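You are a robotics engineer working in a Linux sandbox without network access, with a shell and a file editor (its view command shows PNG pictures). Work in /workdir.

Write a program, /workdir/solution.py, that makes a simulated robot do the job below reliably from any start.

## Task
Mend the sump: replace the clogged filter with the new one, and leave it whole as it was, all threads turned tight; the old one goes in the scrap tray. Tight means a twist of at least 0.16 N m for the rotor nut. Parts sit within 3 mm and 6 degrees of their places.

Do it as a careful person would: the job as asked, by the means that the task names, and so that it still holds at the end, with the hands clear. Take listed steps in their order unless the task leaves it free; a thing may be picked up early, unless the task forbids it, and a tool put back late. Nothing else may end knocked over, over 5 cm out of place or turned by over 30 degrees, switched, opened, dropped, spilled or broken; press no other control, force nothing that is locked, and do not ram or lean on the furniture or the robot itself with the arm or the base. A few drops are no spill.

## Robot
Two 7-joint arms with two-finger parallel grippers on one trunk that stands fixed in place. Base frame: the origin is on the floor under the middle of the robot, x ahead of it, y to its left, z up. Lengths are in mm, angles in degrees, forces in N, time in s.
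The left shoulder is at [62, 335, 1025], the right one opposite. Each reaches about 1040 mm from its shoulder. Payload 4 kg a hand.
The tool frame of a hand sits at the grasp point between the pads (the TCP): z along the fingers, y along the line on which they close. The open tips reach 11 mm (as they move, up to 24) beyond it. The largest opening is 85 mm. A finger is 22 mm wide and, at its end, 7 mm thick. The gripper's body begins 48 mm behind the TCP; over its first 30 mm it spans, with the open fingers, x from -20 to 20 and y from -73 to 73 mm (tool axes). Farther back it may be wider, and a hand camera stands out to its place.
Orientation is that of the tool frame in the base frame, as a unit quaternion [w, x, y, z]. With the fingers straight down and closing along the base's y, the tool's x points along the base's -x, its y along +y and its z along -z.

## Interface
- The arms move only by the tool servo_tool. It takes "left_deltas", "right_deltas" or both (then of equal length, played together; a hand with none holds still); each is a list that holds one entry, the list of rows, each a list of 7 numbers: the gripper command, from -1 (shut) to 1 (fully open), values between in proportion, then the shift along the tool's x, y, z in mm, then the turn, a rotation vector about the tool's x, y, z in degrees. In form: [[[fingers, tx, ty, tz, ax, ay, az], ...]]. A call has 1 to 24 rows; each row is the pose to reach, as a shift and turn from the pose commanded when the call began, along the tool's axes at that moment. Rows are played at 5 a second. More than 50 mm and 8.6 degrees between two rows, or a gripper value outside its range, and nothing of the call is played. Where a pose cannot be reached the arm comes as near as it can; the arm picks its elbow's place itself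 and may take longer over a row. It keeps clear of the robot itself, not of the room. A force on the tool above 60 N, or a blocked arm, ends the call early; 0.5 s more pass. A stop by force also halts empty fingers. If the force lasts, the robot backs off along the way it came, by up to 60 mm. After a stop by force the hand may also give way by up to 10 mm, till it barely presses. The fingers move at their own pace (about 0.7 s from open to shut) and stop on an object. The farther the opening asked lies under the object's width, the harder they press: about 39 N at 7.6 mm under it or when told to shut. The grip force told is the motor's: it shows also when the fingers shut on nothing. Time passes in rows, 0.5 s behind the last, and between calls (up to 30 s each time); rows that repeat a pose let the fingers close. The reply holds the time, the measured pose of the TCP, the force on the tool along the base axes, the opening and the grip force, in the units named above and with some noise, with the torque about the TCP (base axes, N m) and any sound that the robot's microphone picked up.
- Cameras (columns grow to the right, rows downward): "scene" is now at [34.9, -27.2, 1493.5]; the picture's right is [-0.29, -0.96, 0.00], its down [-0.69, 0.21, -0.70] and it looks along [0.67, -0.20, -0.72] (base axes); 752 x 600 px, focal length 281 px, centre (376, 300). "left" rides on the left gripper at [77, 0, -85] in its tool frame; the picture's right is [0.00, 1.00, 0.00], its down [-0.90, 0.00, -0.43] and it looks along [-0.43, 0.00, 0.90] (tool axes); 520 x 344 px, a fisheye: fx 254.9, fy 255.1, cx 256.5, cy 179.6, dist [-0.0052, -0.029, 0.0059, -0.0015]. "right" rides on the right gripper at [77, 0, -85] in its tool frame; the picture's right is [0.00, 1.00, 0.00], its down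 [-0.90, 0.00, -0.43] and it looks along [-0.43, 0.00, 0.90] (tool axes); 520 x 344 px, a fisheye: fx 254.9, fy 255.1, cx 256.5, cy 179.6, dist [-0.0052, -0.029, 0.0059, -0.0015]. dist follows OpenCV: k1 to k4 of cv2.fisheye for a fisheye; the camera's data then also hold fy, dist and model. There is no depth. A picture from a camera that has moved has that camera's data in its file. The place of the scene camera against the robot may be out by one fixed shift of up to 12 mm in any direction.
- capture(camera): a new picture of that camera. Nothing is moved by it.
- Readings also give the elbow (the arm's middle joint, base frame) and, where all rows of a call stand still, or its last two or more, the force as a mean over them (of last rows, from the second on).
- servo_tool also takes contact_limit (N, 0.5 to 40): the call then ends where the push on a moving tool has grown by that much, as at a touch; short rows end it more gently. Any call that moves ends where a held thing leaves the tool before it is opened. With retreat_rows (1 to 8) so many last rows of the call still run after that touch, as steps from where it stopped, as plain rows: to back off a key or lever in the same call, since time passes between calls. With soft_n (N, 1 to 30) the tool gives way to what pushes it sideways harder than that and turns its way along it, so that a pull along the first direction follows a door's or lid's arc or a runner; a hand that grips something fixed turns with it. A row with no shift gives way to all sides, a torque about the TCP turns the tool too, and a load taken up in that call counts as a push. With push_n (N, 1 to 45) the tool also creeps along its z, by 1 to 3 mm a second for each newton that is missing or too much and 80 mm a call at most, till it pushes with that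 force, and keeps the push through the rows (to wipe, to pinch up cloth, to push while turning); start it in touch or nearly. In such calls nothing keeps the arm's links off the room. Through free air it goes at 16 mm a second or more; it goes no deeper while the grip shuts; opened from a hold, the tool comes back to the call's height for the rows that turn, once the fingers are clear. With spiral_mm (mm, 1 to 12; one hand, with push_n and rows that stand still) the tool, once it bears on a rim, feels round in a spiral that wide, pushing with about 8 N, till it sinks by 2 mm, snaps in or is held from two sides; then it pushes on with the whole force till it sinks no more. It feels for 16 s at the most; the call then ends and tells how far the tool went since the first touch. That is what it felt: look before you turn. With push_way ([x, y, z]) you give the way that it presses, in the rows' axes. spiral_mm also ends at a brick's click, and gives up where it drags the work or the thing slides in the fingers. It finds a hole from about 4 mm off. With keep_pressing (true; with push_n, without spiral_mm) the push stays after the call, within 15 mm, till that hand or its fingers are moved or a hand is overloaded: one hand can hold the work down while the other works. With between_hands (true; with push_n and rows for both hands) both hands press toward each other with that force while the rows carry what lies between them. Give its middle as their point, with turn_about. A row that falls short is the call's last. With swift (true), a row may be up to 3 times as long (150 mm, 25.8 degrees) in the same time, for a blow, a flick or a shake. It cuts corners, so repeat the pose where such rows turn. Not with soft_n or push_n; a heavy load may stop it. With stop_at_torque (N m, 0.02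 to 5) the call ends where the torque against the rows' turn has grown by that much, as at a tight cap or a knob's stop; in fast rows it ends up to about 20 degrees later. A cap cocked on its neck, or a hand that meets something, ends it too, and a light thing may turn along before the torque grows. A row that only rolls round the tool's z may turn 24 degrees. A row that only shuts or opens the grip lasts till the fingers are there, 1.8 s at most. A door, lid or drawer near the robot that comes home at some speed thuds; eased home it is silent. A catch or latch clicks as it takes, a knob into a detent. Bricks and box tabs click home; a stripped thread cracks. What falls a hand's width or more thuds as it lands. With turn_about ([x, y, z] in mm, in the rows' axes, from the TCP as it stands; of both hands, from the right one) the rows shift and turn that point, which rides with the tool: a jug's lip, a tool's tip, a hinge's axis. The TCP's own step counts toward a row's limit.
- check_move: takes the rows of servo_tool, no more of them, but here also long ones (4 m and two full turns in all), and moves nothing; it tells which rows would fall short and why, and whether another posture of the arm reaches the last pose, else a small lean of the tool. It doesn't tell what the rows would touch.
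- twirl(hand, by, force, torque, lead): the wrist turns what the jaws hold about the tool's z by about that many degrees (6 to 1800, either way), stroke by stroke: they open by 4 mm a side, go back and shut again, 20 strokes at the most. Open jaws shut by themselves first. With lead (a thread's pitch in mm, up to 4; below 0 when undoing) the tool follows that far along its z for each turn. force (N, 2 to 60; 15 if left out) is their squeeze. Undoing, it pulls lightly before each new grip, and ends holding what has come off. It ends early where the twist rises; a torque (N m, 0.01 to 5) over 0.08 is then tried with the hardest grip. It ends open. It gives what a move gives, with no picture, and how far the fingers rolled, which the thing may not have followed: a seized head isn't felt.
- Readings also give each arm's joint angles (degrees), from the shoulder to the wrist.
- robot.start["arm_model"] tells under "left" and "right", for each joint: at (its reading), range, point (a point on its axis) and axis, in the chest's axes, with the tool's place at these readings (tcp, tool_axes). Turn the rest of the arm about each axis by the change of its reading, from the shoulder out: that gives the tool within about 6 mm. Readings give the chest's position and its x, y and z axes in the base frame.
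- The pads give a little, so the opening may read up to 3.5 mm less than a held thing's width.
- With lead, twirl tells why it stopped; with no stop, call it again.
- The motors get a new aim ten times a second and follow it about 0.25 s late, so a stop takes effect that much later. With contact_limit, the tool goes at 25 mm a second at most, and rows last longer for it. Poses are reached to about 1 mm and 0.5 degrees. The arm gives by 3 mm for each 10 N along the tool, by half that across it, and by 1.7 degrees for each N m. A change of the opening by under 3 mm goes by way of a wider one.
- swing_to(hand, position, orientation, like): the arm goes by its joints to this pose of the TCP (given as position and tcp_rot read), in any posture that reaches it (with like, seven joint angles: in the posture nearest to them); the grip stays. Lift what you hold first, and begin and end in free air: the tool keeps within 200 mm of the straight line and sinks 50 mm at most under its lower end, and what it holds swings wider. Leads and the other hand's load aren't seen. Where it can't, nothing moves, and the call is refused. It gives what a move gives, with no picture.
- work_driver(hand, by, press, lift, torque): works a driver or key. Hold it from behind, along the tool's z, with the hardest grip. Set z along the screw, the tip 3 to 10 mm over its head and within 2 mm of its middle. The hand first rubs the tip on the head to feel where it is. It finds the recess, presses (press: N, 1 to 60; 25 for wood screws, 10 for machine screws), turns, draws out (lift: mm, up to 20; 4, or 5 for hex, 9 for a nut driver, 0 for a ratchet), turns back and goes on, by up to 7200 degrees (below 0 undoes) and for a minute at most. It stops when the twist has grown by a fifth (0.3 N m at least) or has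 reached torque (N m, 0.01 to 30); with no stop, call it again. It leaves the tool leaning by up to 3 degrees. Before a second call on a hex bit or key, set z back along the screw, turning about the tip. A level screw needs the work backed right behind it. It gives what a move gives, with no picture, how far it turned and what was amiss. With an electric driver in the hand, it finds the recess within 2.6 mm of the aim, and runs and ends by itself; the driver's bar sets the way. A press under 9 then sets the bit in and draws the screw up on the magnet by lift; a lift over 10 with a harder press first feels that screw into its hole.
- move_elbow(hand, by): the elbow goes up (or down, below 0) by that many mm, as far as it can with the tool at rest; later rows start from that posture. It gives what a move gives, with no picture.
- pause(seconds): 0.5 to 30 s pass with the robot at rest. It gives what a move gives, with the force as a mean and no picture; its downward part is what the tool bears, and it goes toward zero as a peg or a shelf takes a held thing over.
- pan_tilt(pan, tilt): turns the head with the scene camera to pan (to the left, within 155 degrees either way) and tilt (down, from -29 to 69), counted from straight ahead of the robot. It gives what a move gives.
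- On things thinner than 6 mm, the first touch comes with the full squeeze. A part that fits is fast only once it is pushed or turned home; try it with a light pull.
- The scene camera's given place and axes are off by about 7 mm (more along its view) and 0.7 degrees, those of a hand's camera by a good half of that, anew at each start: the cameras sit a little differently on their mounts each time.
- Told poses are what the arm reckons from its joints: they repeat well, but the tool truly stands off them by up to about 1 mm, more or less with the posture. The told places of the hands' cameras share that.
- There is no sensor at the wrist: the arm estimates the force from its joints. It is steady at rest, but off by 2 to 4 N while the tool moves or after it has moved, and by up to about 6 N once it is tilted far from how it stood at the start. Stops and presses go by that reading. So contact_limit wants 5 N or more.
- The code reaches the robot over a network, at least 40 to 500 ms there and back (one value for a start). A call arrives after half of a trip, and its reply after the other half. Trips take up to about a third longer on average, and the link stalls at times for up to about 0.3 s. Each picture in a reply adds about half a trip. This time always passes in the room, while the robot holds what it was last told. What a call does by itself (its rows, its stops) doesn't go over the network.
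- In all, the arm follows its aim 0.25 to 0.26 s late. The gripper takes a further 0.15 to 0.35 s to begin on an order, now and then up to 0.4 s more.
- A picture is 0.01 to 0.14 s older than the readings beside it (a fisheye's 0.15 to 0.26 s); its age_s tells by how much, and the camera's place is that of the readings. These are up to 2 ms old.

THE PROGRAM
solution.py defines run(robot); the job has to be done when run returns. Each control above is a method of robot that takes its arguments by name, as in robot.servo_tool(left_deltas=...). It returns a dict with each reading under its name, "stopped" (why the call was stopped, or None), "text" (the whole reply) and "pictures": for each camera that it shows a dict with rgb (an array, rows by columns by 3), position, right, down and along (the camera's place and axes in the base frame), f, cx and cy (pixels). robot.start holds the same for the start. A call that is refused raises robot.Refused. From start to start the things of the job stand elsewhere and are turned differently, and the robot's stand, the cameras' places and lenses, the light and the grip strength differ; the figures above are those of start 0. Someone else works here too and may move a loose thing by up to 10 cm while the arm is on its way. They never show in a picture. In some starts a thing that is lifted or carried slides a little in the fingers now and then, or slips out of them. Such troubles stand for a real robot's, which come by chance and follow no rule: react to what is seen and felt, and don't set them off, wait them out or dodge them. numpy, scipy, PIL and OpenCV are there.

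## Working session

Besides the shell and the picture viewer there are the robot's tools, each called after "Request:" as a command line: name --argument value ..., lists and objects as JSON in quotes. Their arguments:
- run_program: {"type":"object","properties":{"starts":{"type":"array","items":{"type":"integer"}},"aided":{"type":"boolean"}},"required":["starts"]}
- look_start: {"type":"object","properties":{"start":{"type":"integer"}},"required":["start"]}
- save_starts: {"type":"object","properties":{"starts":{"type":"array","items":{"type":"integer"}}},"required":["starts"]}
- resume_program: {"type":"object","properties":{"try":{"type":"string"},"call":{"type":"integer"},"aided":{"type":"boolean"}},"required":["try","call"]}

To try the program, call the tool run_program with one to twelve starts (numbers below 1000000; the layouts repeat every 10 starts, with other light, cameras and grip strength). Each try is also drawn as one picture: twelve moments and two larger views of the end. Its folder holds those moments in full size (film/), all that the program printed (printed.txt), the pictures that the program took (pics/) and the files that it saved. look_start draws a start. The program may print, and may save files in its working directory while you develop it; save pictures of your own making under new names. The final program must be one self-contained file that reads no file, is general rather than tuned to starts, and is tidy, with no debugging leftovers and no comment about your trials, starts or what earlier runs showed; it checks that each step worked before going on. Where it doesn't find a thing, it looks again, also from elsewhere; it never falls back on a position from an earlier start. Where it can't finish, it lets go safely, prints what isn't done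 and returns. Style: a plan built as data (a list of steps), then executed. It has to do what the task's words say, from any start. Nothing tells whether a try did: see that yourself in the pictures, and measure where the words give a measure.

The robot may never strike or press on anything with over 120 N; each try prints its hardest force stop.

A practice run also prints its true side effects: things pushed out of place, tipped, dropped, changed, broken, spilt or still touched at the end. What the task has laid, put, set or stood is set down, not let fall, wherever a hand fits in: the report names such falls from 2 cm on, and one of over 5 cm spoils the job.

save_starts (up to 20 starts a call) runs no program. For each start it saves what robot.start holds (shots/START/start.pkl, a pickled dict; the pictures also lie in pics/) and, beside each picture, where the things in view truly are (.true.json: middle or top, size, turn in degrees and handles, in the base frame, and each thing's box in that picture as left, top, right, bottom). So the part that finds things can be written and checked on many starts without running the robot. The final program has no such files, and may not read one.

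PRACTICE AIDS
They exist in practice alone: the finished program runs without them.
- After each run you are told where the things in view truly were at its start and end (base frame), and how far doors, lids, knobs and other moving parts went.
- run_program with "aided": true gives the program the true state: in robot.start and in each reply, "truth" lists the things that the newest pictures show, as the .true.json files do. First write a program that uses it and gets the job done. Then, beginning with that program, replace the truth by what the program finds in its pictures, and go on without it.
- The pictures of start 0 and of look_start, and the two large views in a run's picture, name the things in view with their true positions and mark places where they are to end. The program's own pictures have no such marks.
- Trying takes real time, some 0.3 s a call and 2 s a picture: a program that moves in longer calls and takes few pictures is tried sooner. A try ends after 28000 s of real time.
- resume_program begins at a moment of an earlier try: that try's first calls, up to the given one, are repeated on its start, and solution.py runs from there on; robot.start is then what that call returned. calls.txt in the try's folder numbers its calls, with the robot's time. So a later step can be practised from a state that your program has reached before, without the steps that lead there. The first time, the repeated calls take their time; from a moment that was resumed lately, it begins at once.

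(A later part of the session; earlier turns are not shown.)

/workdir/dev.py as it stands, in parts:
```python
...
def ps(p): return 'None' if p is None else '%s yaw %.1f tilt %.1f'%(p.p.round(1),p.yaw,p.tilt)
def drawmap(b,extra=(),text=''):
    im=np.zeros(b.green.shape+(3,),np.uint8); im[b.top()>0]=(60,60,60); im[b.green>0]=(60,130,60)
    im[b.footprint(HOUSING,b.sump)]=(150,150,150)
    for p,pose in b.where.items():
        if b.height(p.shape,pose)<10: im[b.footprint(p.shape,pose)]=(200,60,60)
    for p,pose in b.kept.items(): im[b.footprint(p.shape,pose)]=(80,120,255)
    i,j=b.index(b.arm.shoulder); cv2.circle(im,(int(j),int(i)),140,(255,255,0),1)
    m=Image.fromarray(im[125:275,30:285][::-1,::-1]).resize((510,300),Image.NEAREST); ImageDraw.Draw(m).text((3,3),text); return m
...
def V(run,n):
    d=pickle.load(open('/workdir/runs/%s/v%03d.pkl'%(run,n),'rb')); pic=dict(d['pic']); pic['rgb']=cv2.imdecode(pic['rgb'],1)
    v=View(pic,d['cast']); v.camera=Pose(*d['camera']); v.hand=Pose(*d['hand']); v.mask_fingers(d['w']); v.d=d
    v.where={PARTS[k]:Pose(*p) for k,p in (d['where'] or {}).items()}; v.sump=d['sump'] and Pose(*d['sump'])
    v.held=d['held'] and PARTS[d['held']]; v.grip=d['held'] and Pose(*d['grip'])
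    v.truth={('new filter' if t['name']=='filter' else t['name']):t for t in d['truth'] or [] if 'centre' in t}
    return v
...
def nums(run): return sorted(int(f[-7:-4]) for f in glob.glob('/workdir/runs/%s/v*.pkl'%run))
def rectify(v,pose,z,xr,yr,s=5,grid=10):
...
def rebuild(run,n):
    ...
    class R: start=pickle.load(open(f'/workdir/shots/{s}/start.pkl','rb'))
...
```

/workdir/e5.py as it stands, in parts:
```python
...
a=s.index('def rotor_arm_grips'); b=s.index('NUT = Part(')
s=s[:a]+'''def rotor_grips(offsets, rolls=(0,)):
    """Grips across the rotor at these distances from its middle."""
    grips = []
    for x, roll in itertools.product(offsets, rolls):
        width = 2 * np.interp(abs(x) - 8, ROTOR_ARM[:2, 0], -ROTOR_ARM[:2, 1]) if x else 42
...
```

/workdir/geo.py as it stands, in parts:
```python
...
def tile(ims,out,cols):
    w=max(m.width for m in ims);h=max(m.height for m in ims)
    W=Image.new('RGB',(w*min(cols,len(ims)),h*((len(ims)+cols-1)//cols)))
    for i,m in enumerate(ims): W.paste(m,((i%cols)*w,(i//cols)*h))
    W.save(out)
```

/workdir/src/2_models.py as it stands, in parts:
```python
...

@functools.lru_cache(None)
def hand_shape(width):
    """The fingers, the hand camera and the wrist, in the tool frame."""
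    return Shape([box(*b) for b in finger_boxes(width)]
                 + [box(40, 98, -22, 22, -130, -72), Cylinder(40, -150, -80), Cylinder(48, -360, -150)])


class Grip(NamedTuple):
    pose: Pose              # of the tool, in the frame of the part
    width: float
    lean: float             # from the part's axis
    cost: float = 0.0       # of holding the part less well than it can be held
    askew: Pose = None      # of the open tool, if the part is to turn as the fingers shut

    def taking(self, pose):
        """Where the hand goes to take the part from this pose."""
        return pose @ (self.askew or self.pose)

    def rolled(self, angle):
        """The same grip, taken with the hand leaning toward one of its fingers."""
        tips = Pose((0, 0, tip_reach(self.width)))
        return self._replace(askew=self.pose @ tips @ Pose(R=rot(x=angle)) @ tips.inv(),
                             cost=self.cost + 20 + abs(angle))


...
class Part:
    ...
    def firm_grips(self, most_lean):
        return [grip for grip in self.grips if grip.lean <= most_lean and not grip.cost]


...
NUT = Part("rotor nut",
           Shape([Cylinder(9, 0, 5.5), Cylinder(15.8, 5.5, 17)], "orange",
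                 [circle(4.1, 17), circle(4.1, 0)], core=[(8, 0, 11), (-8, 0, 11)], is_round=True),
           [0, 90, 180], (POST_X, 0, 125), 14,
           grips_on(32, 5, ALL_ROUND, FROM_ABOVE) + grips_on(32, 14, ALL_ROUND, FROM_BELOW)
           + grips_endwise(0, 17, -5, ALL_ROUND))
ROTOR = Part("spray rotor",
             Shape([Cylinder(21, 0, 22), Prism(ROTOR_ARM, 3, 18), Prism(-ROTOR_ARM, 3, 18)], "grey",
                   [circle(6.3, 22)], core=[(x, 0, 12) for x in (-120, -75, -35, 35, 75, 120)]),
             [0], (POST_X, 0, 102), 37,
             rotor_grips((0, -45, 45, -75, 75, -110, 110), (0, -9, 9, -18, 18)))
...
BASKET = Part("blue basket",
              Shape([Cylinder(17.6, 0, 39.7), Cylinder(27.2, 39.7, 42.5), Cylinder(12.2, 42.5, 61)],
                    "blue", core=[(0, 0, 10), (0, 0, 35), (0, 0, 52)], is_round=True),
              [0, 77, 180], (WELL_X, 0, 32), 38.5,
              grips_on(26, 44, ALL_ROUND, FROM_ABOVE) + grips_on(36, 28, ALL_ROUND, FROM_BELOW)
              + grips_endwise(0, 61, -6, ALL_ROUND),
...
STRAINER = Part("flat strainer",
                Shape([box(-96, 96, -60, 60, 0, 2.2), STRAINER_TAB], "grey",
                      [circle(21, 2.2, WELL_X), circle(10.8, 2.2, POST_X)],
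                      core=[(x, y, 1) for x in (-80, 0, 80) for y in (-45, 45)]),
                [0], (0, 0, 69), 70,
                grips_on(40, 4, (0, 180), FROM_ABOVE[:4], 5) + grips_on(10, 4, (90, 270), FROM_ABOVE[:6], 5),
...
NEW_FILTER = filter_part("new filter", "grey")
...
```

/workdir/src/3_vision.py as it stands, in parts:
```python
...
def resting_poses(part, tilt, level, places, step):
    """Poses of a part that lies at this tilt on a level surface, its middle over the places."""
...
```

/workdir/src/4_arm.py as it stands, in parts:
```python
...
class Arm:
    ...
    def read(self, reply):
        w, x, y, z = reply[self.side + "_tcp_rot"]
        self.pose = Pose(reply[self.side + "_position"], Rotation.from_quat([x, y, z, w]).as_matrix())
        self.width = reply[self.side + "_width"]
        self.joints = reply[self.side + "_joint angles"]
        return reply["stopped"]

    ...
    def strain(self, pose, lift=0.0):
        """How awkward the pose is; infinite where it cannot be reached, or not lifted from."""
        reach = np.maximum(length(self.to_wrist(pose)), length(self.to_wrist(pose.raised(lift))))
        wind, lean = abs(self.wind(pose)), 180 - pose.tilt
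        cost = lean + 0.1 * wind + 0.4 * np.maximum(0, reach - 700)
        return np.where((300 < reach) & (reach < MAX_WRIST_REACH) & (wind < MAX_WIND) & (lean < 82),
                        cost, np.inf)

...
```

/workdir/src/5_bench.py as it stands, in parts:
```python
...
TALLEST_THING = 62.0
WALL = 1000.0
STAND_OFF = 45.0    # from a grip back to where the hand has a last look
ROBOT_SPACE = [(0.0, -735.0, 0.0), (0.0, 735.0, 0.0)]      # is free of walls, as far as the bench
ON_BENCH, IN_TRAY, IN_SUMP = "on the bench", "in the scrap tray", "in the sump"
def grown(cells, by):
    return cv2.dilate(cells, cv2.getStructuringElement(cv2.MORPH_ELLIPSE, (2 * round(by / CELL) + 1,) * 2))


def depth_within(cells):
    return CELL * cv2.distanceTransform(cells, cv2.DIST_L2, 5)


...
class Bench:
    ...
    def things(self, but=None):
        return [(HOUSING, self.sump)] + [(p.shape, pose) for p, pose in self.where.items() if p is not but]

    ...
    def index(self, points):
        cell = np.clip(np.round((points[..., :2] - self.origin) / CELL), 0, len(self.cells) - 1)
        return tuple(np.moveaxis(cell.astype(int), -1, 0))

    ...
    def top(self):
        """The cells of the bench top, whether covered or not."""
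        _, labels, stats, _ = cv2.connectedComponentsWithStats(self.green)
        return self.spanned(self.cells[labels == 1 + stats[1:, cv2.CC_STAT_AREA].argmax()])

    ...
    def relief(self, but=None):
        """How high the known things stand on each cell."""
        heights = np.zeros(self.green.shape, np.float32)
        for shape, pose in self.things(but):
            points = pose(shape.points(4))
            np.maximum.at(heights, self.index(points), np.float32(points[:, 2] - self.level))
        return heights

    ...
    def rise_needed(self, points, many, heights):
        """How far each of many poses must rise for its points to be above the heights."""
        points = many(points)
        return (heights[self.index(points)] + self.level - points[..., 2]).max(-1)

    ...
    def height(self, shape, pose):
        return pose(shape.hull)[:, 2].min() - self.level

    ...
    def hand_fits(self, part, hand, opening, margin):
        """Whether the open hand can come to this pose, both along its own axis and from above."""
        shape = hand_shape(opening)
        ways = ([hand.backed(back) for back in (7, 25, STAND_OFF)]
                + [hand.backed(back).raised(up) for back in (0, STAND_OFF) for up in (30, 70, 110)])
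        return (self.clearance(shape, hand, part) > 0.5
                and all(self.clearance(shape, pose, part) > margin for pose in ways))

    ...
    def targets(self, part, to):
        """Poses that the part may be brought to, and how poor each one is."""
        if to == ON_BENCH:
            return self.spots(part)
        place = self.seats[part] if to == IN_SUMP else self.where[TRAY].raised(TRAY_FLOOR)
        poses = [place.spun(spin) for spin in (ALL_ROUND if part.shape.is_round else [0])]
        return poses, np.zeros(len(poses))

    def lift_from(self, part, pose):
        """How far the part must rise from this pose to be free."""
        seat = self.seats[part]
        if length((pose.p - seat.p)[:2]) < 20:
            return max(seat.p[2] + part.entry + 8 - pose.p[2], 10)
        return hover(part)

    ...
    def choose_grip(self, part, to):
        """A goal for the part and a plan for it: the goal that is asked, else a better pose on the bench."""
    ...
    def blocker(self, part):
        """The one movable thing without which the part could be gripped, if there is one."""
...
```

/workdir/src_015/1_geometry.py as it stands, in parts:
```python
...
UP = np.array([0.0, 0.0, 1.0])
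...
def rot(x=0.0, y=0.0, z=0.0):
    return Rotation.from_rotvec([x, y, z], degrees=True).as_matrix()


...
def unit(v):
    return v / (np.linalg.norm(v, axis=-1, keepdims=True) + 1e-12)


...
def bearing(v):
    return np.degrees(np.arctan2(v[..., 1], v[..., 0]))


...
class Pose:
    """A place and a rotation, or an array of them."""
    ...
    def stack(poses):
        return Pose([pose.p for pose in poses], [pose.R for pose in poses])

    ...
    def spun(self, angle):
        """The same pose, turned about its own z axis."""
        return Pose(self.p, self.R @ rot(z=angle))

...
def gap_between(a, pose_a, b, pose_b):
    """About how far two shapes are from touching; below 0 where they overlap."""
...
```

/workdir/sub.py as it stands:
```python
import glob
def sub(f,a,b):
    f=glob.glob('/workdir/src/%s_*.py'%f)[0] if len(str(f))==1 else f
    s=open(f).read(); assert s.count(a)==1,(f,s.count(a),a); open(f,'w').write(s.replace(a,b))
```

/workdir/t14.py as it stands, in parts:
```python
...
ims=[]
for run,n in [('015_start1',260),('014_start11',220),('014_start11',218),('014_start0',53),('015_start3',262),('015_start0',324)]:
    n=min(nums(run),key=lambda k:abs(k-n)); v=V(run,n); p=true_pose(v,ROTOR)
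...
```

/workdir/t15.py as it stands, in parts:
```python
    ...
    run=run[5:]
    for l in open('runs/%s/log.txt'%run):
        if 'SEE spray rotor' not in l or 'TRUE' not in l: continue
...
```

```bash
cd /workdir && cat > t18.py <<'EOF'
# random resting poses: how many regrasps till the goal?
from dev import *
import collections
rng=np.random.default_rng(int(sys.argv[1])); N=int(sys.argv[2])
def state(run,name,k):
    ns=[int(l[:3]) for l in open('runs/%s/log.txt'%run) if 'PLAN '+name in l]
    return max(n for n in nums(run) if n<=ns[k])
for part,k,to in [(NEW_FILTER,0,IN_SUMP),(BASKET,-1,IN_SUMP),(NUT,-2,IN_SUMP),(ROTOR,-1,IN_SUMP),(STRAINER,-1,IN_SUMP)]:
    res=collections.Counter(); t=time.time()
    for run in rng.choice(['014_start0','014_start3','014_start11','014_start12'],2,replace=False):
        J,v=rebuild(run,state(run,part.name,k)); b=J.bench; home=b.where[part]; inside=depth_within(b.top())
        for _ in range(N):
            while True:
                u=rng.random(); xy=(u*home.p+(1-u)*b.sump.p)[:2]+rng.normal(0,70,2)
                tilt=rng.choice(part.rests,p=[.1,.7,.2]) if part.shape.is_round else 0
                many=resting_poses(part,tilt,b.level,xy[None],7); pose=many[rng.integers(len(many.p))]
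                if inside[b.index(np.r_[xy,0])]>15 and all(gap_between(part.shape,pose,*th)>0 for th in b.things(part)): break
            b.where[part]=pose; steps=[]
            for i in range(5):
                r=b.choose_grip(part,to)
                if not r: o=b.blocker(part); steps.append('blocked by %s'%(o and o.name)); break
                steps.append(r[1][0].lean)
                if r[0]==to: break
                b.where[part]=r[1][2]
            else: steps.append('loop')
            key=steps[-1] if isinstance(steps[-1],str) else len(steps); res[key]+=1
            if key in ('loop','blocked by None',4,5): print('  ',run,part.name,ps(pose),steps,flush=True)
    print(part.name,dict(res),'%.0fs'%(time.time()-t),flush=True)
EOF
(python3 t18.py 1 12 > v/o1.txt 2>&1 & python3 t18.py 2 12 > v/o2.txt 2>&1; wait); cat v/o1.txt v/o2.txt
```

```text
   014_start3 new filter [817.1  28.6 801.9] yaw 0.0 tilt 180.0 ['blocked by None']
   014_start3 new filter [778.4  -9.5 765.4] yaw 133.0 tilt 90.0 [115, 115, 100, 16]
   014_start3 new filter [802.6 -47.  801.9] yaw 0.0 tilt 180.0 ['blocked by None']
   014_start3 new filter [856.1 -58.  765.4] yaw -45.0 tilt 90.0 ['blocked by None']
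   014_start3 new filter [826.2 -85.6 801.9] yaw 0.0 tilt 180.0 ['blocked by None']
   014_start11 new filter [884.3 -86.1 802.3] yaw 0.0 tilt 180.0 ['blocked by None']
   014_start11 new filter [855.7 -81.7 765.8] yaw 98.0 tilt 90.0 [115, 100, 100, 100, 100, 'loop']
   014_start11 new filter [818.8 -17.  802.3] yaw 0.0 tilt 180.0 ['blocked by None']
   014_start11 new filter [796.7 -12.  765.8] yaw 77.0 tilt 90.0 [115, 100, 100, 100, 100, 'loop']
   014_start11 new filter [742.5 -65.9 765.8] yaw 84.0 tilt 90.0 ['blocked by None']
   014_start11 new filter [ 905.9 -183.5  802.3] yaw 0.0 tilt 180.0 ['blocked by None']
new filter {1: 4, 3: 5, 'blocked by None': 8, 4: 1, 2: 4, 'loop': 2} 22s
   014_start3 blue basket [799.4  15.5 800.4] yaw 0.0 tilt 180.0 ['blocked by None']
   014_start3 blue basket [736.3  82.8 800.4] yaw 0.0 tilt 180.0 ['blocked by None']
   014_start3 blue basket [678.  130.  800.4] yaw 0.0 tilt 180.0 ['blocked by None']
   014_start11 blue basket [ 629.2 -672.4  800.8] yaw 0.0 tilt 180.0 ['blocked by None']
   014_start11 blue basket [ 799.9 -367.9  800.8] yaw 0.0 tilt 180.0 ['blocked by None']
   014_start11 blue basket [ 530.3 -585.5  800.8] yaw 0.0 tilt 180.0 [145, 90, 80, 0]
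   014_start11 blue basket [ 757.3 -664.   757.4] yaw 84.0 tilt 77.0 [100, 100, 100, 100, 100, 'loop']
blue basket {1: 9, 2: 7, 'blocked by None': 5, 4: 1, 'loop': 1, 'blocked by clogged filter': 1} 20s
   014_start3 rotor nut [ 716.8 -274.3  756.4] yaw 0.0 tilt 180.0 ['blocked by None']
   014_start3 rotor nut [ 810.5 -190.5  755.2] yaw -164.0 tilt 90.0 ['blocked by None']
   014_start3 rotor nut [ 768.4 -269.6  756.4] yaw 0.0 tilt 180.0 ['blocked by None']
   014_start11 rotor nut [ 802.3 -502.8  755.6] yaw -31.0 tilt 90.0 ['blocked by None']
   014_start11 rotor nut [ 691.5 -390.5  756.8] yaw 0.0 tilt 180.0 ['blocked by None']
   014_start11 rotor nut [ 608.  -277.8  756.8] yaw 0.0 tilt 180.0 ['blocked by None']
   014_start11 rotor nut [ 778.9 -243.1  756.8] yaw 0.0 tilt 180.0 ['blocked by None']
   014_start11 rotor nut [ 718.3 -332.6  756.8] yaw 0.0 tilt 180.0 ['blocked by None']
   014_start11 rotor nut [ 759.3 -236.8  755.6] yaw 35.0 tilt 90.0 ['blocked by None']
   014_start11 rotor nut [ 770.4 -428.8  755.6] yaw -108.0 tilt 90.0 [90, 90, 90, 90, 90, 'loop']
   014_start11 rotor nut [ 519.3 -223.4  755.6] yaw 119.0 tilt 90.0 [90, 90, 90, 90, 90, 'loop']
rotor nut {3: 3, 'blocked by None': 9, 2: 7, 1: 1, 'blocked by spray rotor': 2, 'loop': 2} 57s
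   014_start11 spray rotor [ 691.  -295.3  739.8] yaw 14.0 tilt 0.0 [0, 0, 0, 0, 0, 'loop']
   014_start11 spray rotor [ 780.7 -246.9  739.8] yaw -129.0 tilt 0.0 [0, 0, 0, 0, 0, 'loop']
   014_start11 spray rotor [ 758.2 -292.9  739.8] yaw 28.0 tilt 0.0 [8, 0, 0, 0, 0, 'loop']
   014_start11 spray rotor [ 662.6 -307.9  739.8] yaw -24.0 tilt 0.0 [0, 0, 0, 0, 0, 'loop']
spray rotor {2: 3, 1: 17, 'loop': 4} 21s
   014_start11 flat strainer [737.6 136.9 739.8] yaw 168.0 tilt 0.0 [32, 16, 16, 16, 16, 'loop']
flat strainer {1: 23, 'loop': 1} 5s
   014_start3 new filter [822.5   2.  765.4] yaw -115.0 tilt 90.0 ['blocked by None']
   014_start3 new filter [ 852.1 -116.2  801.9] yaw 0.0 tilt 180.0 ['blocked by None']
   014_start3 new filter [853.1 -93.8 801.9] yaw 0.0 tilt 180.0 ['blocked by None']
   014_start3 new filter [ 785.2 -205.8  801.9] yaw 0.0 tilt 180.0 ['blocked by None']
   014_start3 new filter [ 771.1 -218.2  801.9] yaw 0.0 tilt 180.0 ['blocked by None']
   014_start11 new filter [830.2 -79.9 802.3] yaw 0.0 tilt 180.0 ['blocked by None']
   014_start11 new filter [ 888.2 -188.8  802.3] yaw 0.0 tilt 180.0 ['blocked by None']
   014_start11 new filter [808.2 -93.4 765.8] yaw 119.0 tilt 90.0 [115, 100, 100, 100, 100, 'loop']
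   014_start11 new filter [ 785.2 -131.3  765.8] yaw 91.0 tilt 90.0 [100, 100, 100, 100, 100, 'loop']
   014_start11 new filter [967.5   6.6 765.8] yaw 7.0 tilt 90.0 ['blocked by None']
   014_start11 new filter [ 827.7 -160.5  765.8] yaw 112.0 tilt 90.0 [115, 100, 100, 100, 100, 'loop']
   014_start11 new filter [ 849.5 -101.3  765.8] yaw 133.0 tilt 90.0 [115, 100, 100, 100, 100, 'loop']
new filter {1: 5, 2: 4, 3: 3, 'blocked by None': 8, 'loop': 4} 23s
   014_start11 blue basket [ 683.  -639.   800.8] yaw 0.0 tilt 180.0 ['blocked by None']
   014_start11 blue basket [ 674.8 -632.1  800.8] yaw 0.0 tilt 180.0 ['blocked by None']
   014_start11 blue basket [ 575.9 -188.5  800.8] yaw 0.0 tilt 180.0 ['blocked by None']
   014_start11 blue basket [ 602.  -526.1  800.8] yaw 0.0 tilt 180.0 ['blocked by None']
   014_start0 blue basket [636.5 -74.6 800.2] yaw 0.0 tilt 180.0 ['blocked by None']
   014_start0 blue basket [619.8 -25.1 800.2] yaw 0.0 tilt 180.0 ['blocked by None']
blue basket {1: 12, 'blocked by None': 6, 2: 5, 'blocked by spray rotor': 1} 16s
   014_start0 rotor nut [ 762.9 -397.4  755. ] yaw -129.0 tilt 90.0 [90, 90, 90, 90, 90, 'loop']
   014_start0 rotor nut [ 732.8 -313.6  755. ] yaw 91.0 tilt 90.0 ['blocked by None']
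   014_start0 rotor nut [ 622.9 -417.6  755. ] yaw 161.0 tilt 90.0 [100, 100, 100, 100, 100, 'loop']
   014_start0 rotor nut [ 759.7 -421.   755. ] yaw 84.0 tilt 90.0 [100, 100, 100, 100, 100, 'loop']
   014_start0 rotor nut [ 614.2 -444.   755. ] yaw 119.0 tilt 90.0 [90, 90, 90, 90, 90, 'loop']
   014_start0 rotor nut [ 723.3 -414.9  755. ] yaw -122.0 tilt 90.0 [100, 100, 100, 100, 100, 'loop']
   014_start0 rotor nut [ 601.9 -453.1  755. ] yaw 133.0 tilt 90.0 [90, 90, 90, 90, 90, 'loop']
   014_start12 rotor nut [ 640.4 -273.7  756.1] yaw 0.0 tilt 180.0 ['blocked by None']
   014_start12 rotor nut [ 598.6 -256.8  754.9] yaw -122.0 tilt 90.0 ['blocked by None']
rotor nut {3: 5, 2: 8, 'loop': 6, 'blocked by None': 3, 'blocked by spray rotor': 2} 60s
spray rotor {1: 22, 2: 2} 5s
flat strainer {1: 24} 5s
```

```bash
cd /workdir && cat > e6.py <<'EOF'
from sub import sub
sub(5,'''        elif tilt:
            cost += 20 * (many.axis * unit(outward * [1, 1, 0])).sum(1)
        any_turn = shape.is_round and not tilt
        best = np.argsort(cost)
        best = best[margin[best] >= 10][:120 if any_turn else 1200]
''','''        any_turn = shape.is_round and not tilt
        best = np.flatnonzero(margin >= 10)
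        if len(best) and not any_turn:
            cost[best] += 0.3 * self.onward(part, many[best])
        best = best[np.argsort(cost[best])][:120 if any_turn else 1500]
''')
sub(5,'''    def spots(self, part, tilt=0):''','''    def onward(self, part, many):
        """How awkward it would be to take the part from each of the poses and hold it upright."""
        seats, costs = Pose.stack(self.targets(part, IN_SUMP)[0]), []
        for grip in part.firm_grips(50):
            if abs((many[0] @ grip.pose).R[2, 1]) < 0.1:
                costs.append(self.arm.strain(many @ grip.pose, 40) + self.arm.strain(seats @ grip.pose).min())
        return np.min(costs, axis=0)

    def spots(self, part, tilt=0):''')
sub(5,'''        many, options = Pose.stack(poses), []
        for grip in grips:
''','''        places, options = Pose.stack(poses), []
        up = UP @ poses[0].R
        for grip in grips:
''')
sub(5,'''            if np.isfinite(here):
                there =''','''            if np.isfinite(here):
                many = places.spun(bearing(up) - bearing(-grip.pose.axis)) if up[2] < 0.5 else places
                there =''')
sub(5,"options.append((here + there.min() + grip.cost, grip, there))","best = np.argsort(there)[:min(40, np.isfinite(there).sum())]\n                    options.append((here + there.min() + grip.cost, grip, many[best]))")
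sub(5,"for _, grip, there in options:","for _, grip, best in options:")
sub(5,'''                    for i in np.argsort(there)[:40]:
                        if np.isfinite(there[i]) and self.hand_fits(part, poses[i] @ grip.pose, opening, margin):
                            return grip, opening, poses[i]
''','''                    for target in best:
                        if self.hand_fits(part, target @ grip.pose, opening, margin):
                            return grip, opening, target
''')
EOF
python3 e6.py; (python3 t18.py 1 12 > v/o1.txt 2>&1 & python3 t18.py 2 12 > v/o2.txt 2>&1; wait); cat v/o1.txt v/o2.txt
```

```text
   014_start3 new filter [802.6 -47.  801.9] yaw 0.0 tilt 180.0 ['blocked by None']
   014_start3 new filter [856.1 -58.  765.4] yaw -45.0 tilt 90.0 ['blocked by None']
   014_start11 new filter [742.5 -65.9 765.8] yaw 84.0 tilt 90.0 ['blocked by None']
new filter {1: 4, 'blocked by blue basket': 1, 3: 13, 'blocked by None': 3, 2: 3} 45s
blue basket {1: 9, 2: 15} 19s
   014_start3 rotor nut [ 716.8 -274.3  756.4] yaw 0.0 tilt 180.0 [130, 90, 24, 0]
   014_start3 rotor nut [ 615.2 -334.4  756.4] yaw 0.0 tilt 180.0 [130, 90, 24, 0]
   014_start3 rotor nut [ 810.5 -190.5  755.2] yaw -164.0 tilt 90.0 ['blocked by None']
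   014_start3 rotor nut [ 768.4 -269.6  756.4] yaw 0.0 tilt 180.0 [130, 90, 24, 0]
   014_start11 rotor nut [ 802.3 -502.8  755.6] yaw -31.0 tilt 90.0 [90, 90, 90, 90, 90, 'loop']
   014_start11 rotor nut [ 608.  -277.8  756.8] yaw 0.0 tilt 180.0 [145, 100, 100, 100, 100, 'loop']
   014_start11 rotor nut [ 778.9 -243.1  756.8] yaw 0.0 tilt 180.0 ['blocked by None']
   014_start11 rotor nut [ 718.3 -332.6  756.8] yaw 0.0 tilt 180.0 [160, 100, 100, 100, 100, 'loop']
   014_start11 rotor nut [ 759.3 -236.8  755.6] yaw 35.0 tilt 90.0 ['blocked by None']
   014_start11 rotor nut [ 770.4 -428.8  755.6] yaw -108.0 tilt 90.0 [90, 90, 90, 90, 90, 'loop']
   014_start11 rotor nut [ 519.3 -223.4  755.6] yaw 119.0 tilt 90.0 [90, 90, 90, 90, 90, 'loop']
rotor nut {3: 3, 4: 3, 2: 7, 1: 1, 'blocked by None': 3, 'blocked by spray rotor': 1, 'loop': 5, 'blocked by clogged filter': 1} 107s
   014_start11 spray rotor [ 691.  -295.3  739.8] yaw 14.0 tilt 0.0 [0, 0, 0, 0, 0, 'loop']
   014_start11 spray rotor [ 780.7 -246.9  739.8] yaw -129.0 tilt 0.0 [0, 0, 0, 0, 0, 'loop']
   014_start11 spray rotor [ 758.2 -292.9  739.8] yaw 28.0 tilt 0.0 [8, 0, 0, 0, 0, 'loop']
   014_start11 spray rotor [ 662.6 -307.9  739.8] yaw -24.0 tilt 0.0 [0, 0, 0, 0, 0, 'loop']
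spray rotor {2: 3, 1: 17, 'loop': 4} 25s
   014_start11 flat strainer [737.6 136.9 739.8] yaw 168.0 tilt 0.0 [32, 16, 16, 16, 16, 'loop']
flat strainer {1: 23, 'loop': 1} 5s
   014_start3 new filter [822.5   2.  765.4] yaw -115.0 tilt 90.0 ['blocked by None']
   014_start11 new filter [967.5   6.6 765.8] yaw 7.0 tilt 90.0 ['blocked by None']
new filter {1: 5, 2: 2, 3: 15, 'blocked by None': 2} 40s
blue basket {1: 12, 2: 12} 22s
   014_start0 rotor nut [ 759.5 -309.3  755. ] yaw 84.0 tilt 90.0 [90, 90, 90, 90, 90, 'loop']
   014_start0 rotor nut [ 762.9 -397.4  755. ] yaw -129.0 tilt 90.0 [90, 90, 90, 90, 90, 'loop']
   014_start0 rotor nut [ 732.8 -313.6  755. ] yaw 91.0 tilt 90.0 ['blocked by None']
   014_start0 rotor nut [ 622.9 -417.6  755. ] yaw 161.0 tilt 90.0 [100, 100, 100, 100, 100, 'loop']
   014_start0 rotor nut [ 759.7 -421.   755. ] yaw 84.0 tilt 90.0 [100, 100, 100, 100, 100, 'loop']
   014_start0 rotor nut [ 614.2 -444.   755. ] yaw 119.0 tilt 90.0 [90, 90, 90, 90, 90, 'loop']
   014_start0 rotor nut [ 723.3 -414.9  755. ] yaw -122.0 tilt 90.0 [100, 100, 100, 100, 100, 'loop']
   014_start0 rotor nut [ 601.9 -453.1  755. ] yaw 133.0 tilt 90.0 [90, 90, 90, 90, 90, 'loop']
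   014_start12 rotor nut [ 640.4 -273.7  756.1] yaw 0.0 tilt 180.0 ['blocked by None']
   014_start12 rotor nut [ 598.6 -256.8  754.9] yaw -122.0 tilt 90.0 ['blocked by None']
   014_start12 rotor nut [ 640.4 -380.4  754.9] yaw 119.0 tilt 90.0 [90, 90, 32, 0]
rotor nut {'loop': 7, 2: 8, 'blocked by None': 3, 'blocked by spray rotor': 2, 3: 3, 4: 1} 111s
spray rotor {1: 22, 2: 2} 6s
flat strainer {1: 24} 6s
```

```bash
cd /workdir && cat > t19.py <<'EOF'
from dev import *
def state(run,name,k):
    ns=[int(l[:3]) for l in open('runs/%s/log.txt'%run) if 'PLAN '+name in l]
    return max(n for n in nums(run) if n<=ns[k])
ims=[]
for run,part,k,p,yaw,tilt in [('014_start0',NUT,-2,[622.9,-417.6,755.],161,90),('014_start11',ROTOR,-1,[691,-295.3,739.8],14,0),('014_start11',STRAINER,-1,[737.6,136.9,739.8],168,0)]:
    J,v=rebuild(run,state(run,part.name,k)); b=J.bench
    b.where[part]=Pose(p,rot(z=yaw)@rot(x=tilt)); ims.append(drawmap(b))
    for i in range(2):
        r=b.choose_grip(part,IN_SUMP); b.where[part]=r[1][2]; print(part.name,r[0],r[1][0].lean,r[1][0].cost,ps(r[1][2]),b.onward(part,r[1][2][None]))
    b.choose_grip(part,IN_SUMP); pose=b.where[part]; ims.append(drawmap(b))
    rows=[]
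    for g in part.firm_grips(60):
        h=g.taking(pose); st=J.arm.strain(h,40)
        if np.isfinite(st):
            sh=hand_shape(round(g.width+9))
            c=[b.height(sh,h)]+[gap_between(sh,h,*t) for t in b.things(part)]
            names=['table','housing']+[p.name for p in b.where if p is not part]
            rows.append((min(c),names[np.argmin(c)],g.lean,g.cost,g.width,float(st),gap_between(sh,h,part.shape,pose),float(J.arm.strain(b.seats[part]@g.pose,50)),b.hand_fits(part,h,round(g.width+9),2)))
    rows.sort(key=lambda r:-r[0]); print(len(rows))
    for r in rows[:8]: print('   %.1f %s lean %s cost %s w %.0f strain %.0f self %.1f there %.0f'%r[:-1],r[-1])
tile(ims,'v/a.png',2)
EOF
python3 t19.py
```

```text
rotor nut on the bench 100 0.0 [ 670.  -437.7  755. ] yaw -165.0 tilt 90.0 [99.13274303]
rotor nut on the bench 100 0.0 [ 670.  -437.7  755. ] yaw -165.0 tilt 90.0 [99.13274303]
97
   -5.4 housing lean 40 cost 0.0 w 32 strain 61 self 4.7 there inf False
   -7.8 spray rotor lean 50 cost 0.0 w 32 strain 51 self 4.7 there inf False
   -8.7 table lean 50 cost 0.0 w 32 strain 58 self 4.7 there inf False
   -9.1 table lean 40 cost 0.0 w 32 strain 67 self 4.7 there inf False
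   -9.2 spray rotor lean 60 cost 0.0 w 32 strain 42 self 4.7 there inf False
   -11.2 spray rotor lean 60 cost 0.0 w 32 strain 50 self 4.7 there inf False
   -11.8 table lean 60 cost 0.0 w 32 strain 61 self 4.7 there inf False
   -11.8 table lean 60 cost 0.0 w 32 strain 61 self 4.7 there inf False
spray rotor on the bench 0 44.0 [ 562.2 -185.4  739.8] yaw 90.0 tilt 0.0 [17.57378141]
spray rotor on the bench 0 44.0 [ 547.2 -125.4  739.8] yaw -90.0 tilt 0.0 [14.55909807]
22
   -6.2 housing lean 16 cost 0.0 w 42 strain 28 self 4.5 there 27 False
   -6.2 housing lean 16 cost 0.0 w 42 strain 22 self 4.5 there 23 False
   -6.8 housing lean 0 cost 0.0 w 42 strain 7 self 4.5 there 8 False
   -6.8 housing lean 0 cost 0.0 w 42 strain 11 self 4.5 there 10 False
   -6.8 housing lean 8 cost 0.0 w 42 strain 15 self 4.5 there 16 False
   -6.8 housing lean 8 cost 0.0 w 42 strain 19 self 4.5 there 18 False
   -7.0 housing lean 8 cost 0.0 w 42 strain 14 self 4.5 there 15 False
   -7.0 housing lean 8 cost 0.0 w 42 strain 20 self 4.5 there 19 False
flat strainer on the bench 32 0.0 [622.2 204.6 739.8] yaw 180.0 tilt 0.0 [49.21297423]
flat strainer on the bench 16 0.0 [622.2 204.6 739.8] yaw 180.0 tilt 0.0 [49.21297423]
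12
   5.4 table lean 16 cost 0.0 w 40 strain 25 self 3.2 there 24 True
   5.4 table lean 16 cost 0.0 w 40 strain 33 self 3.2 there 26 True
   5.3 table lean 24 cost 0.0 w 40 strain 29 self 3.1 there 33 True
   5.3 table lean 24 cost 0.0 w 40 strain 37 self 3.1 there 33 True
   4.2 table lean 16 cost 0.0 w 10 strain 26 self 2.0 there inf True
   4.2 table lean 16 cost 0.0 w 10 strain 34 self 2.0 there inf True
   4.2 table lean 24 cost 0.0 w 10 strain 29 self 2.0 there inf True
   4.2 table lean 24 cost 0.0 w 10 strain 37 self 2.0 there inf True
```

View /workdir/v/a.png

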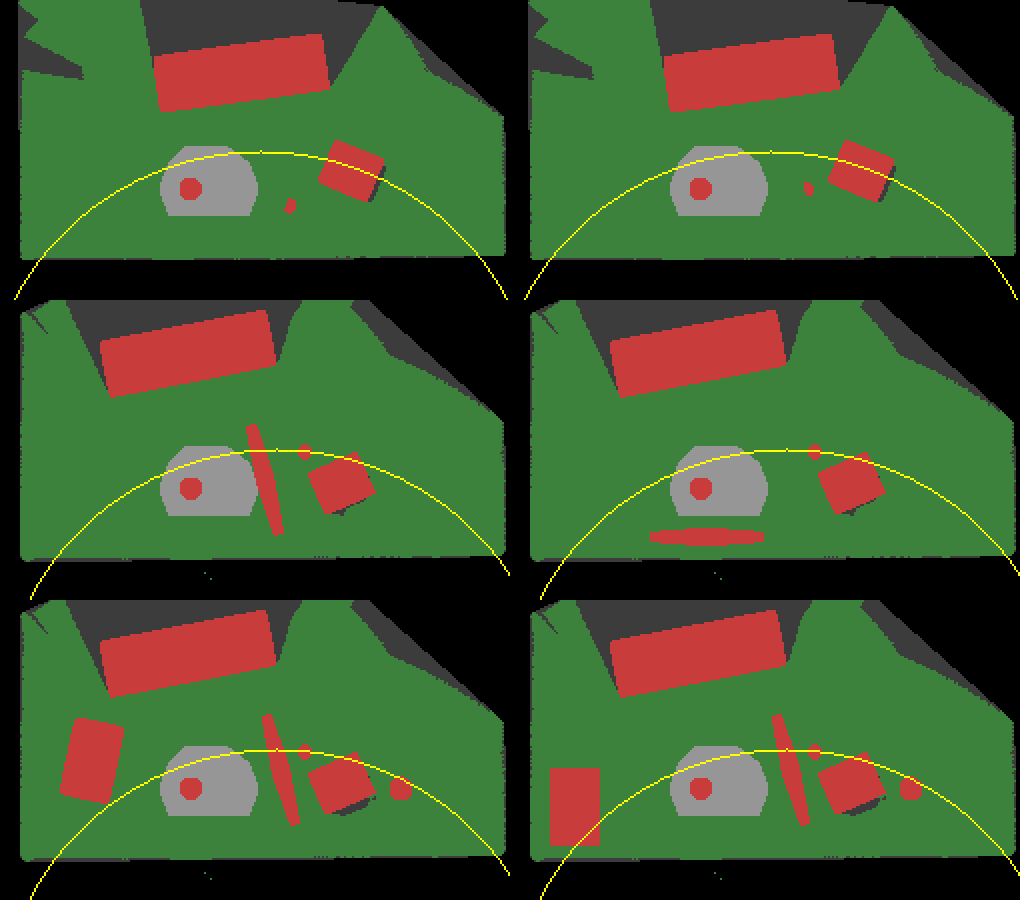

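```bash
cd /workdir && cat > e7.py <<'EOF'
from sub import sub
s=open('src/5_bench.py').read()
a=s.index('    def onward'); b=s.index('    def spots')
s=s[:a]+'''    def onward(self, part, many):
        """How awkward it would be to take the part from each of the poses and hold it upright."""
        seat, heights, costs = self.seats[part], grown(self.relief(part), 10), np.full(len(many.p), DEAD_END)
        for grip in part.firm_grips(50):
            opening, there = round(grip.width + 16), 180 - (seat @ grip.pose).tilt
            if abs((many[0] @ grip.pose).R[2, 1]) > 0.1:
                continue
            if not part.shape.is_round:
                fits = self.hand_fits(part, seat @ grip.pose, opening, 2)
                there = self.arm.strain(seat @ grip.pose, self.lift_from(part, seat)) if fits else np.inf
            hands = many @ grip.pose
            cost = self.arm.strain(hands, 40) + there
            some = np.flatnonzero(cost < costs)
            some = some[self.rise_needed(hand_outline(opening), hands[some], heights) < 0]
            costs[some] = cost[some]
        return costs

'''+s[b:]
open('src/5_bench.py','w').write(s)
sub(5,"WALL = 1000.0\n","WALL = 1000.0\nDEAD_END = 400.0    # cost of a pose that leads nowhere\n")
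sub(2,'''class Grip(NamedTuple):''','''@functools.lru_cache(None)
def hand_outline(width):
    """A few points round the front of the hand."""
    points = hand_shape(width).hull
    points = points[points[:, 2] > -200]
    return points[np.unique(np.round(points / 16), axis=0, return_index=True)[1]]


class Grip(NamedTuple):''')
EOF
python3 e7.py; python3 -c "
from dev import *
print(len(hand_shape(50).hull),len(hand_outline(50)))"; (python3 t18.py 1 12 > v/o1.txt 2>&1 & python3 t18.py 2 12 > v/o2.txt 2>&1; wait); cat v/o1.txt v/o2.txt
```

```text
882 191
   014_start3 new filter [802.6 -47.  801.9] yaw 0.0 tilt 180.0 ['blocked by None']
   014_start3 new filter [856.1 -58.  765.4] yaw -45.0 tilt 90.0 ['blocked by None']
   014_start11 new filter [742.5 -65.9 765.8] yaw 84.0 tilt 90.0 ['blocked by None']
new filter {1: 4, 2: 14, 'blocked by None': 3, 3: 3} 44s
blue basket {1: 9, 2: 15} 27s
   014_start3 rotor nut [ 810.5 -190.5  755.2] yaw -164.0 tilt 90.0 ['blocked by None']
   014_start11 rotor nut [ 802.3 -502.8  755.6] yaw -31.0 tilt 90.0 [90, 90, 90, 90, 90, 'loop']
   014_start11 rotor nut [ 778.9 -243.1  756.8] yaw 0.0 tilt 180.0 ['blocked by None']
   014_start11 rotor nut [ 759.3 -236.8  755.6] yaw 35.0 tilt 90.0 ['blocked by None']
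   014_start11 rotor nut [ 519.3 -223.4  755.6] yaw 119.0 tilt 90.0 [90, 90, 24, 0]
rotor nut {3: 6, 'blocked by spray rotor': 3, 2: 7, 1: 1, 'blocked by None': 3, 'loop': 1, 'blocked by clogged filter': 2, 4: 1} 129s
spray rotor {2: 7, 1: 17} 15s
flat strainer {1: 23, 2: 1} 6s
   014_start3 new filter [822.5   2.  765.4] yaw -115.0 tilt 90.0 ['blocked by None']
   014_start11 new filter [967.5   6.6 765.8] yaw 7.0 tilt 90.0 ['blocked by None']
new filter {1: 5, 2: 9, 3: 8, 'blocked by None': 2} 45s
blue basket {1: 12, 2: 12} 25s
   014_start0 rotor nut [ 759.5 -309.3  755. ] yaw 84.0 tilt 90.0 [90, 90, 90, 90, 90, 'loop']
   014_start0 rotor nut [ 732.8 -313.6  755. ] yaw 91.0 tilt 90.0 ['blocked by None']
   014_start0 rotor nut [ 614.2 -444.   755. ] yaw 119.0 tilt 90.0 [90, 90, 90, 90, 90, 'loop']
   014_start12 rotor nut [ 640.4 -273.7  756.1] yaw 0.0 tilt 180.0 ['blocked by None']
   014_start12 rotor nut [ 598.6 -256.8  754.9] yaw -122.0 tilt 90.0 ['blocked by None']
rotor nut {'loop': 2, 2: 8, 3: 9, 'blocked by None': 3, 'blocked by spray rotor': 2} 102s
spray rotor {1: 22, 2: 2} 7s
flat strainer {1: 24} 4s
```

```bash
cd /workdir && sed -i "s/^for run,part,k,p,yaw,tilt in .*/for run,part,k,p,yaw,tilt in [('014_start0',NUT,-2,[614.2,-444,755.],119,90),('014_start11',NUT,-2,[802.3,-502.8,755.6],-31,90)]:/" t19.py && python3 t19.py
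```

```text
rotor nut on the bench 90 0.0 [ 667.8 -421.   755. ] yaw -0.0 tilt 90.0 [101.73856882]
rotor nut on the bench 90 0.0 [ 667.8 -421.   755. ] yaw 0.0 tilt 90.0 [101.73856882]
39
   4.3 table lean 60 cost 0.0 w 32 strain 41 self 4.7 there inf True
   1.9 scrap tray lean 50 cost 0.0 w 32 strain 52 self 4.6 there inf False
   -2.4 table lean 60 cost 0.0 w 32 strain 39 self 4.7 there inf False
   -2.4 table lean 60 cost 0.0 w 32 strain 45 self 4.7 there inf False
   -2.6 clogged filter lean 60 cost 0.0 w 32 strain 37 self 4.7 there inf False
   -3.3 table lean 50 cost 0.0 w 32 strain 55 self 4.7 there inf False
   -3.7 scrap tray lean 40 cost 0.0 w 32 strain 63 self 4.7 there inf False
   -3.8 table lean 40 cost 0.0 w 32 strain 65 self 4.7 there inf False
rotor nut on the bench 90 30.0 [ 727.2 -326.9  755.6] yaw -0.0 tilt 90.0 [101.08175966]
rotor nut on the bench 90 30.0 [ 727.2 -326.9  755.6] yaw 0.0 tilt 90.0 [101.08175966]
42
   4.3 table lean 60 cost 0.0 w 32 strain 41 self 4.7 there inf True
   3.4 table lean 50 cost 0.0 w 32 strain 51 self 4.6 there inf True
   2.9 table lean 40 cost 0.0 w 32 strain 68 self 4.7 there inf True
   -1.7 clogged filter lean 60 cost 0.0 w 32 strain 37 self 4.7 there inf False
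   -3.3 table lean 50 cost 0.0 w 32 strain 54 self 4.7 there inf False
   -3.3 spray rotor lean 60 cost 0.0 w 32 strain 44 self 4.7 there inf False
   -3.8 table lean 40 cost 0.0 w 32 strain 64 self 4.7 there inf False
   -8.7 table lean 50 cost 0.0 w 32 strain 61 self 4.7 there inf False
```

```bash
cd /workdir && python3 - <<'EOF'
from sub import sub
sub(5,"best = np.argsort(there)[:min(40, np.isfinite(there).sum())]\n                    options.append((here + there.min() + grip.cost, grip, many[best]))",
"ranks = np.unique(np.geomspace(1, np.isfinite(there).sum(), 50).round().astype(int)) - 1\n                    options.append((here + there.min() + grip.cost, grip, many[np.argsort(there)[ranks]]))")
EOF
(python3 t18.py 3 16 > v/o1.txt 2>&1 & python3 t18.py 2 16 > v/o2.txt 2>&1; wait); cat v/o1.txt v/o2.txt
```

```text
   014_start0 new filter [ 768.  -301.1  765.2] yaw 126.0 tilt 90.0 ['blocked by None']
   014_start0 new filter [ 842.3 -275.8  765.2] yaw -94.0 tilt 90.0 ['blocked by None']
   014_start11 new filter [847.2 -80.1 765.8] yaw -87.0 tilt 90.0 ['blocked by None']
   014_start11 new filter [ 850.  -156.   765.8] yaw -73.0 tilt 90.0 ['blocked by None']
   014_start11 new filter [853.  -84.4 765.8] yaw -94.0 tilt 90.0 ['blocked by None']
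new filter {2: 14, 3: 7, 1: 6, 'blocked by None': 5} 63s
blue basket {1: 15, 2: 17} 27s
   014_start3 rotor nut [ 801.1 -100.4  755.2] yaw 35.0 tilt 90.0 ['blocked by None']
   014_start11 rotor nut [ 770.2 -259.7  755.6] yaw 112.0 tilt 90.0 ['blocked by None']
   014_start11 rotor nut [ 753.2 -273.6  755.6] yaw -108.0 tilt 90.0 ['blocked by None']
rotor nut {3: 16, 2: 8, 'blocked by spray rotor': 4, 'blocked by None': 3, 'blocked by clogged filter': 1} 101s
spray rotor {2: 8, 1: 24} 18s
   014_start3 flat strainer [ 793.7 -312.2  739.4] yaw 98.0 tilt 0.0 [16, 16, 16, 16, 16, 'loop']
flat strainer {1: 31, 'loop': 1} 10s
   014_start3 new filter [822.5   2.  765.4] yaw -115.0 tilt 90.0 ['blocked by None']
   014_start11 new filter [967.5   6.6 765.8] yaw 7.0 tilt 90.0 ['blocked by None']
   014_start11 new filter [764.  -63.8 765.8] yaw 77.0 tilt 90.0 ['blocked by None']
   014_start11 new filter [ 856.4 -170.6  765.8] yaw -115.0 tilt 90.0 ['blocked by None']
new filter {1: 5, 2: 15, 3: 8, 'blocked by None': 4} 55s
blue basket {1: 15, 2: 17} 28s
   014_start0 rotor nut [ 821.9 -384.6  755. ] yaw 147.0 tilt 90.0 [90, 90, 90, 90, 90, 'loop']
   014_start0 rotor nut [ 740.4 -387.9  755. ] yaw 28.0 tilt 90.0 [90, 90, 90, 90, 90, 'loop']
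   014_start0 rotor nut [ 727.2 -471.8  755. ] yaw 56.0 tilt 90.0 [90, 90, 90, 90, 90, 'loop']
   014_start0 rotor nut [ 754.2 -386.3  755. ] yaw 84.0 tilt 90.0 [90, 90, 90, 90, 90, 'loop']
   014_start11 rotor nut [ 628.4 -411.8  755.6] yaw 77.0 tilt 90.0 ['blocked by None']
rotor nut {3: 13, 'loop': 4, 'blocked by spray rotor': 10, 2: 4, 'blocked by None': 1} 189s
spray rotor {1: 27, 2: 5} 12s
flat strainer {1: 29, 2: 3} 9s
```

```bash
cd /workdir && sed -i "s/^for run,part,k,p,yaw,tilt in .*/for run,part,k,p,yaw,tilt in [('014_start0',NUT,-2,[821.9,-384.6,755.],147,90),('014_start3',STRAINER,-1,[793.7,-312.2,739.4],98,0)]:/" t19.py && python3 t19.py; cat > t20.py <<'EOF'
from dev import *
def state(run,name,k):
    ns=[int(l[:3]) for l in open('runs/%s/log.txt'%run) if 'PLAN '+name in l]
    return max(n for n in nums(run) if n<=ns[k])
import collections
for run,part,k,p,yaw,tilt in [('014_start0',NEW_FILTER,0,[842.3,-275.8,765.2],-94,90),('014_start11',NEW_FILTER,0,[850,-156,765.8],-73,90),('014_start0',NEW_FILTER,0,[768,-301,765.2],126,90),('014_start11',NUT,-2,[628.4,-411.8,755.6],77,90),('014_start11',NUT,-2,[753.2,-273.6,755.6],-108,90)]:
    J,v=rebuild(run,state(run,part.name,k)); b=J.bench
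    b.where[part]=Pose(p,rot(z=yaw)@rot(x=tilt)); b.choose_grip(part,IN_SUMP); pose=b.where[part]
    rows=[]
    for g in part.grips:
        h=g.taking(pose); st=J.arm.strain(h,40)
        if np.isfinite(st):
            sh=hand_shape(round(g.width+9))
            c=[b.height(sh,h)]+[gap_between(sh,h,*t) for t in b.things(part)]
            names=['table','housing']+[p.name for p in b.where if p is not part]
            rows.append((min(c),names[np.argmin(c)],g.lean,g.cost,g.width,float(st),gap_between(sh,h,part.shape,pose),b.hand_fits(part,h,round(g.width+9),2)))
    rows.sort(key=lambda r:-r[0]); print(part.name,p,len(rows))
    for r in rows[:4]: print('   %.1f %s lean %s cost %s w %.0f strain %.0f self %.1f'%r[:-1],r[-1])
EOF
python3 t20.py
```

```text
rotor nut on the bench 90 0.0 [ 667.8 -421.   755. ] yaw 0.0 tilt 90.0 [101.73856882]
rotor nut on the bench 90 0.0 [ 667.8 -421.   755. ] yaw 0.0 tilt 90.0 [101.73856882]
39
   4.3 table lean 60 cost 0.0 w 32 strain 41 self 4.7 there inf True
   1.9 scrap tray lean 50 cost 0.0 w 32 strain 52 self 4.6 there inf False
   -2.4 table lean 60 cost 0.0 w 32 strain 39 self 4.7 there inf False
   -2.4 table lean 60 cost 0.0 w 32 strain 45 self 4.7 there inf False
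   -2.6 clogged filter lean 60 cost 0.0 w 32 strain 37 self 4.7 there inf False
   -3.3 table lean 50 cost 0.0 w 32 strain 55 self 4.7 there inf False
   -3.7 scrap tray lean 40 cost 0.0 w 32 strain 63 self 4.7 there inf False
   -3.8 table lean 40 cost 0.0 w 32 strain 65 self 4.7 there inf False
flat strainer on the bench 16 0.0 [608.7 210.3 739.4] yaw 180.0 tilt 0.0 [400.]
flat strainer on the bench 16 0.0 [608.7 210.3 739.4] yaw 180.0 tilt 0.0 [400.]
12
   5.4 table lean 16 cost 0.0 w 40 strain 27 self 3.2 there 24 True
   5.4 table lean 16 cost 0.0 w 40 strain 35 self 3.2 there 26 True
   5.3 table lean 24 cost 0.0 w 40 strain 29 self 3.1 there 32 True
   5.3 table lean 24 cost 0.0 w 40 strain 37 self 3.1 there 34 True
   4.2 table lean 16 cost 0.0 w 10 strain 28 self 2.0 there inf True
   4.2 table lean 16 cost 0.0 w 10 strain 35 self 2.0 there inf True
   4.2 table lean 24 cost 0.0 w 10 strain 29 self 2.0 there inf True
   4.2 table lean 32 cost 0.0 w 10 strain 38 self 2.0 there inf True
new filter [842.3, -275.8, 765.2] 77
   0.9 housing lean 90 cost 0.0 w 52 strain 38 self 4.5 False
   -1.2 housing lean 80 cost 0.0 w 52 strain 32 self 4.5 False
   -1.6 housing lean 70 cost 0.0 w 52 strain 36 self 4.5 False
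   -2.7 housing lean 80 cost 0.0 w 52 strain 18 self 4.5 False
new filter [850, -156, 765.8] 73
   -1.3 housing lean 70 cost 0.0 w 52 strain 37 self 4.5 False
   -2.3 housing lean 80 cost 0.0 w 52 strain 22 self 4.5 False
   -3.0 housing lean 60 cost 0.0 w 52 strain 43 self 4.5 False
   -4.6 housing lean 80 cost 0.0 w 52 strain 11 self 4.5 False
new filter [768, -301, 765.2] 72
   -0.6 table lean 115 cost 0.0 w 48 strain 47 self 5.0 False
   -3.3 housing lean 100 cost 0.0 w 48 strain 14 self 4.9 False
   -3.8 housing lean 115 cost 0.0 w 48 strain 33 self 4.9 False
   -3.9 housing lean 130 cost 0.0 w 48 strain 53 self 5.0 False
rotor nut [628.4, -411.8, 755.6] 100
   -1.0 scrap tray lean 145 cost 0.0 w 32 strain 56 self 4.7 False
   -1.2 scrap tray lean 90 cost 0.0 w 32 strain 16 self 4.7 False
   -1.3 scrap tray lean 115 cost 0.0 w 32 strain 26 self 4.7 False
   -1.3 scrap tray lean 160 cost 0.0 w 32 strain 71 self 4.7 False
rotor nut [753.2, -273.6, 755.6] 108
   0.7 housing lean 90 cost 30.0 w 17 strain 69 self 4.5 False
   0.2 table lean 100 cost 0.0 w 32 strain 27 self 4.7 False
   -0.8 housing lean 90 cost 30.0 w 17 strain 54 self 4.5 False
   -2.5 housing lean 90 cost 0.0 w 32 strain 2 self 4.7 False
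```

```bash
cd /workdir && cat > t21.py <<'EOF'
from dev import *
run='015_start13'; ims=[]
for n in nums(run)[-3:]:
    v=V(run,n); ims.append(rectify(v,v.sump,30,(-110,110),(40,130),4,10))
tile(ims,'v/a.png',1)
EOF
python3 t21.py
```

```text
(no output)
```

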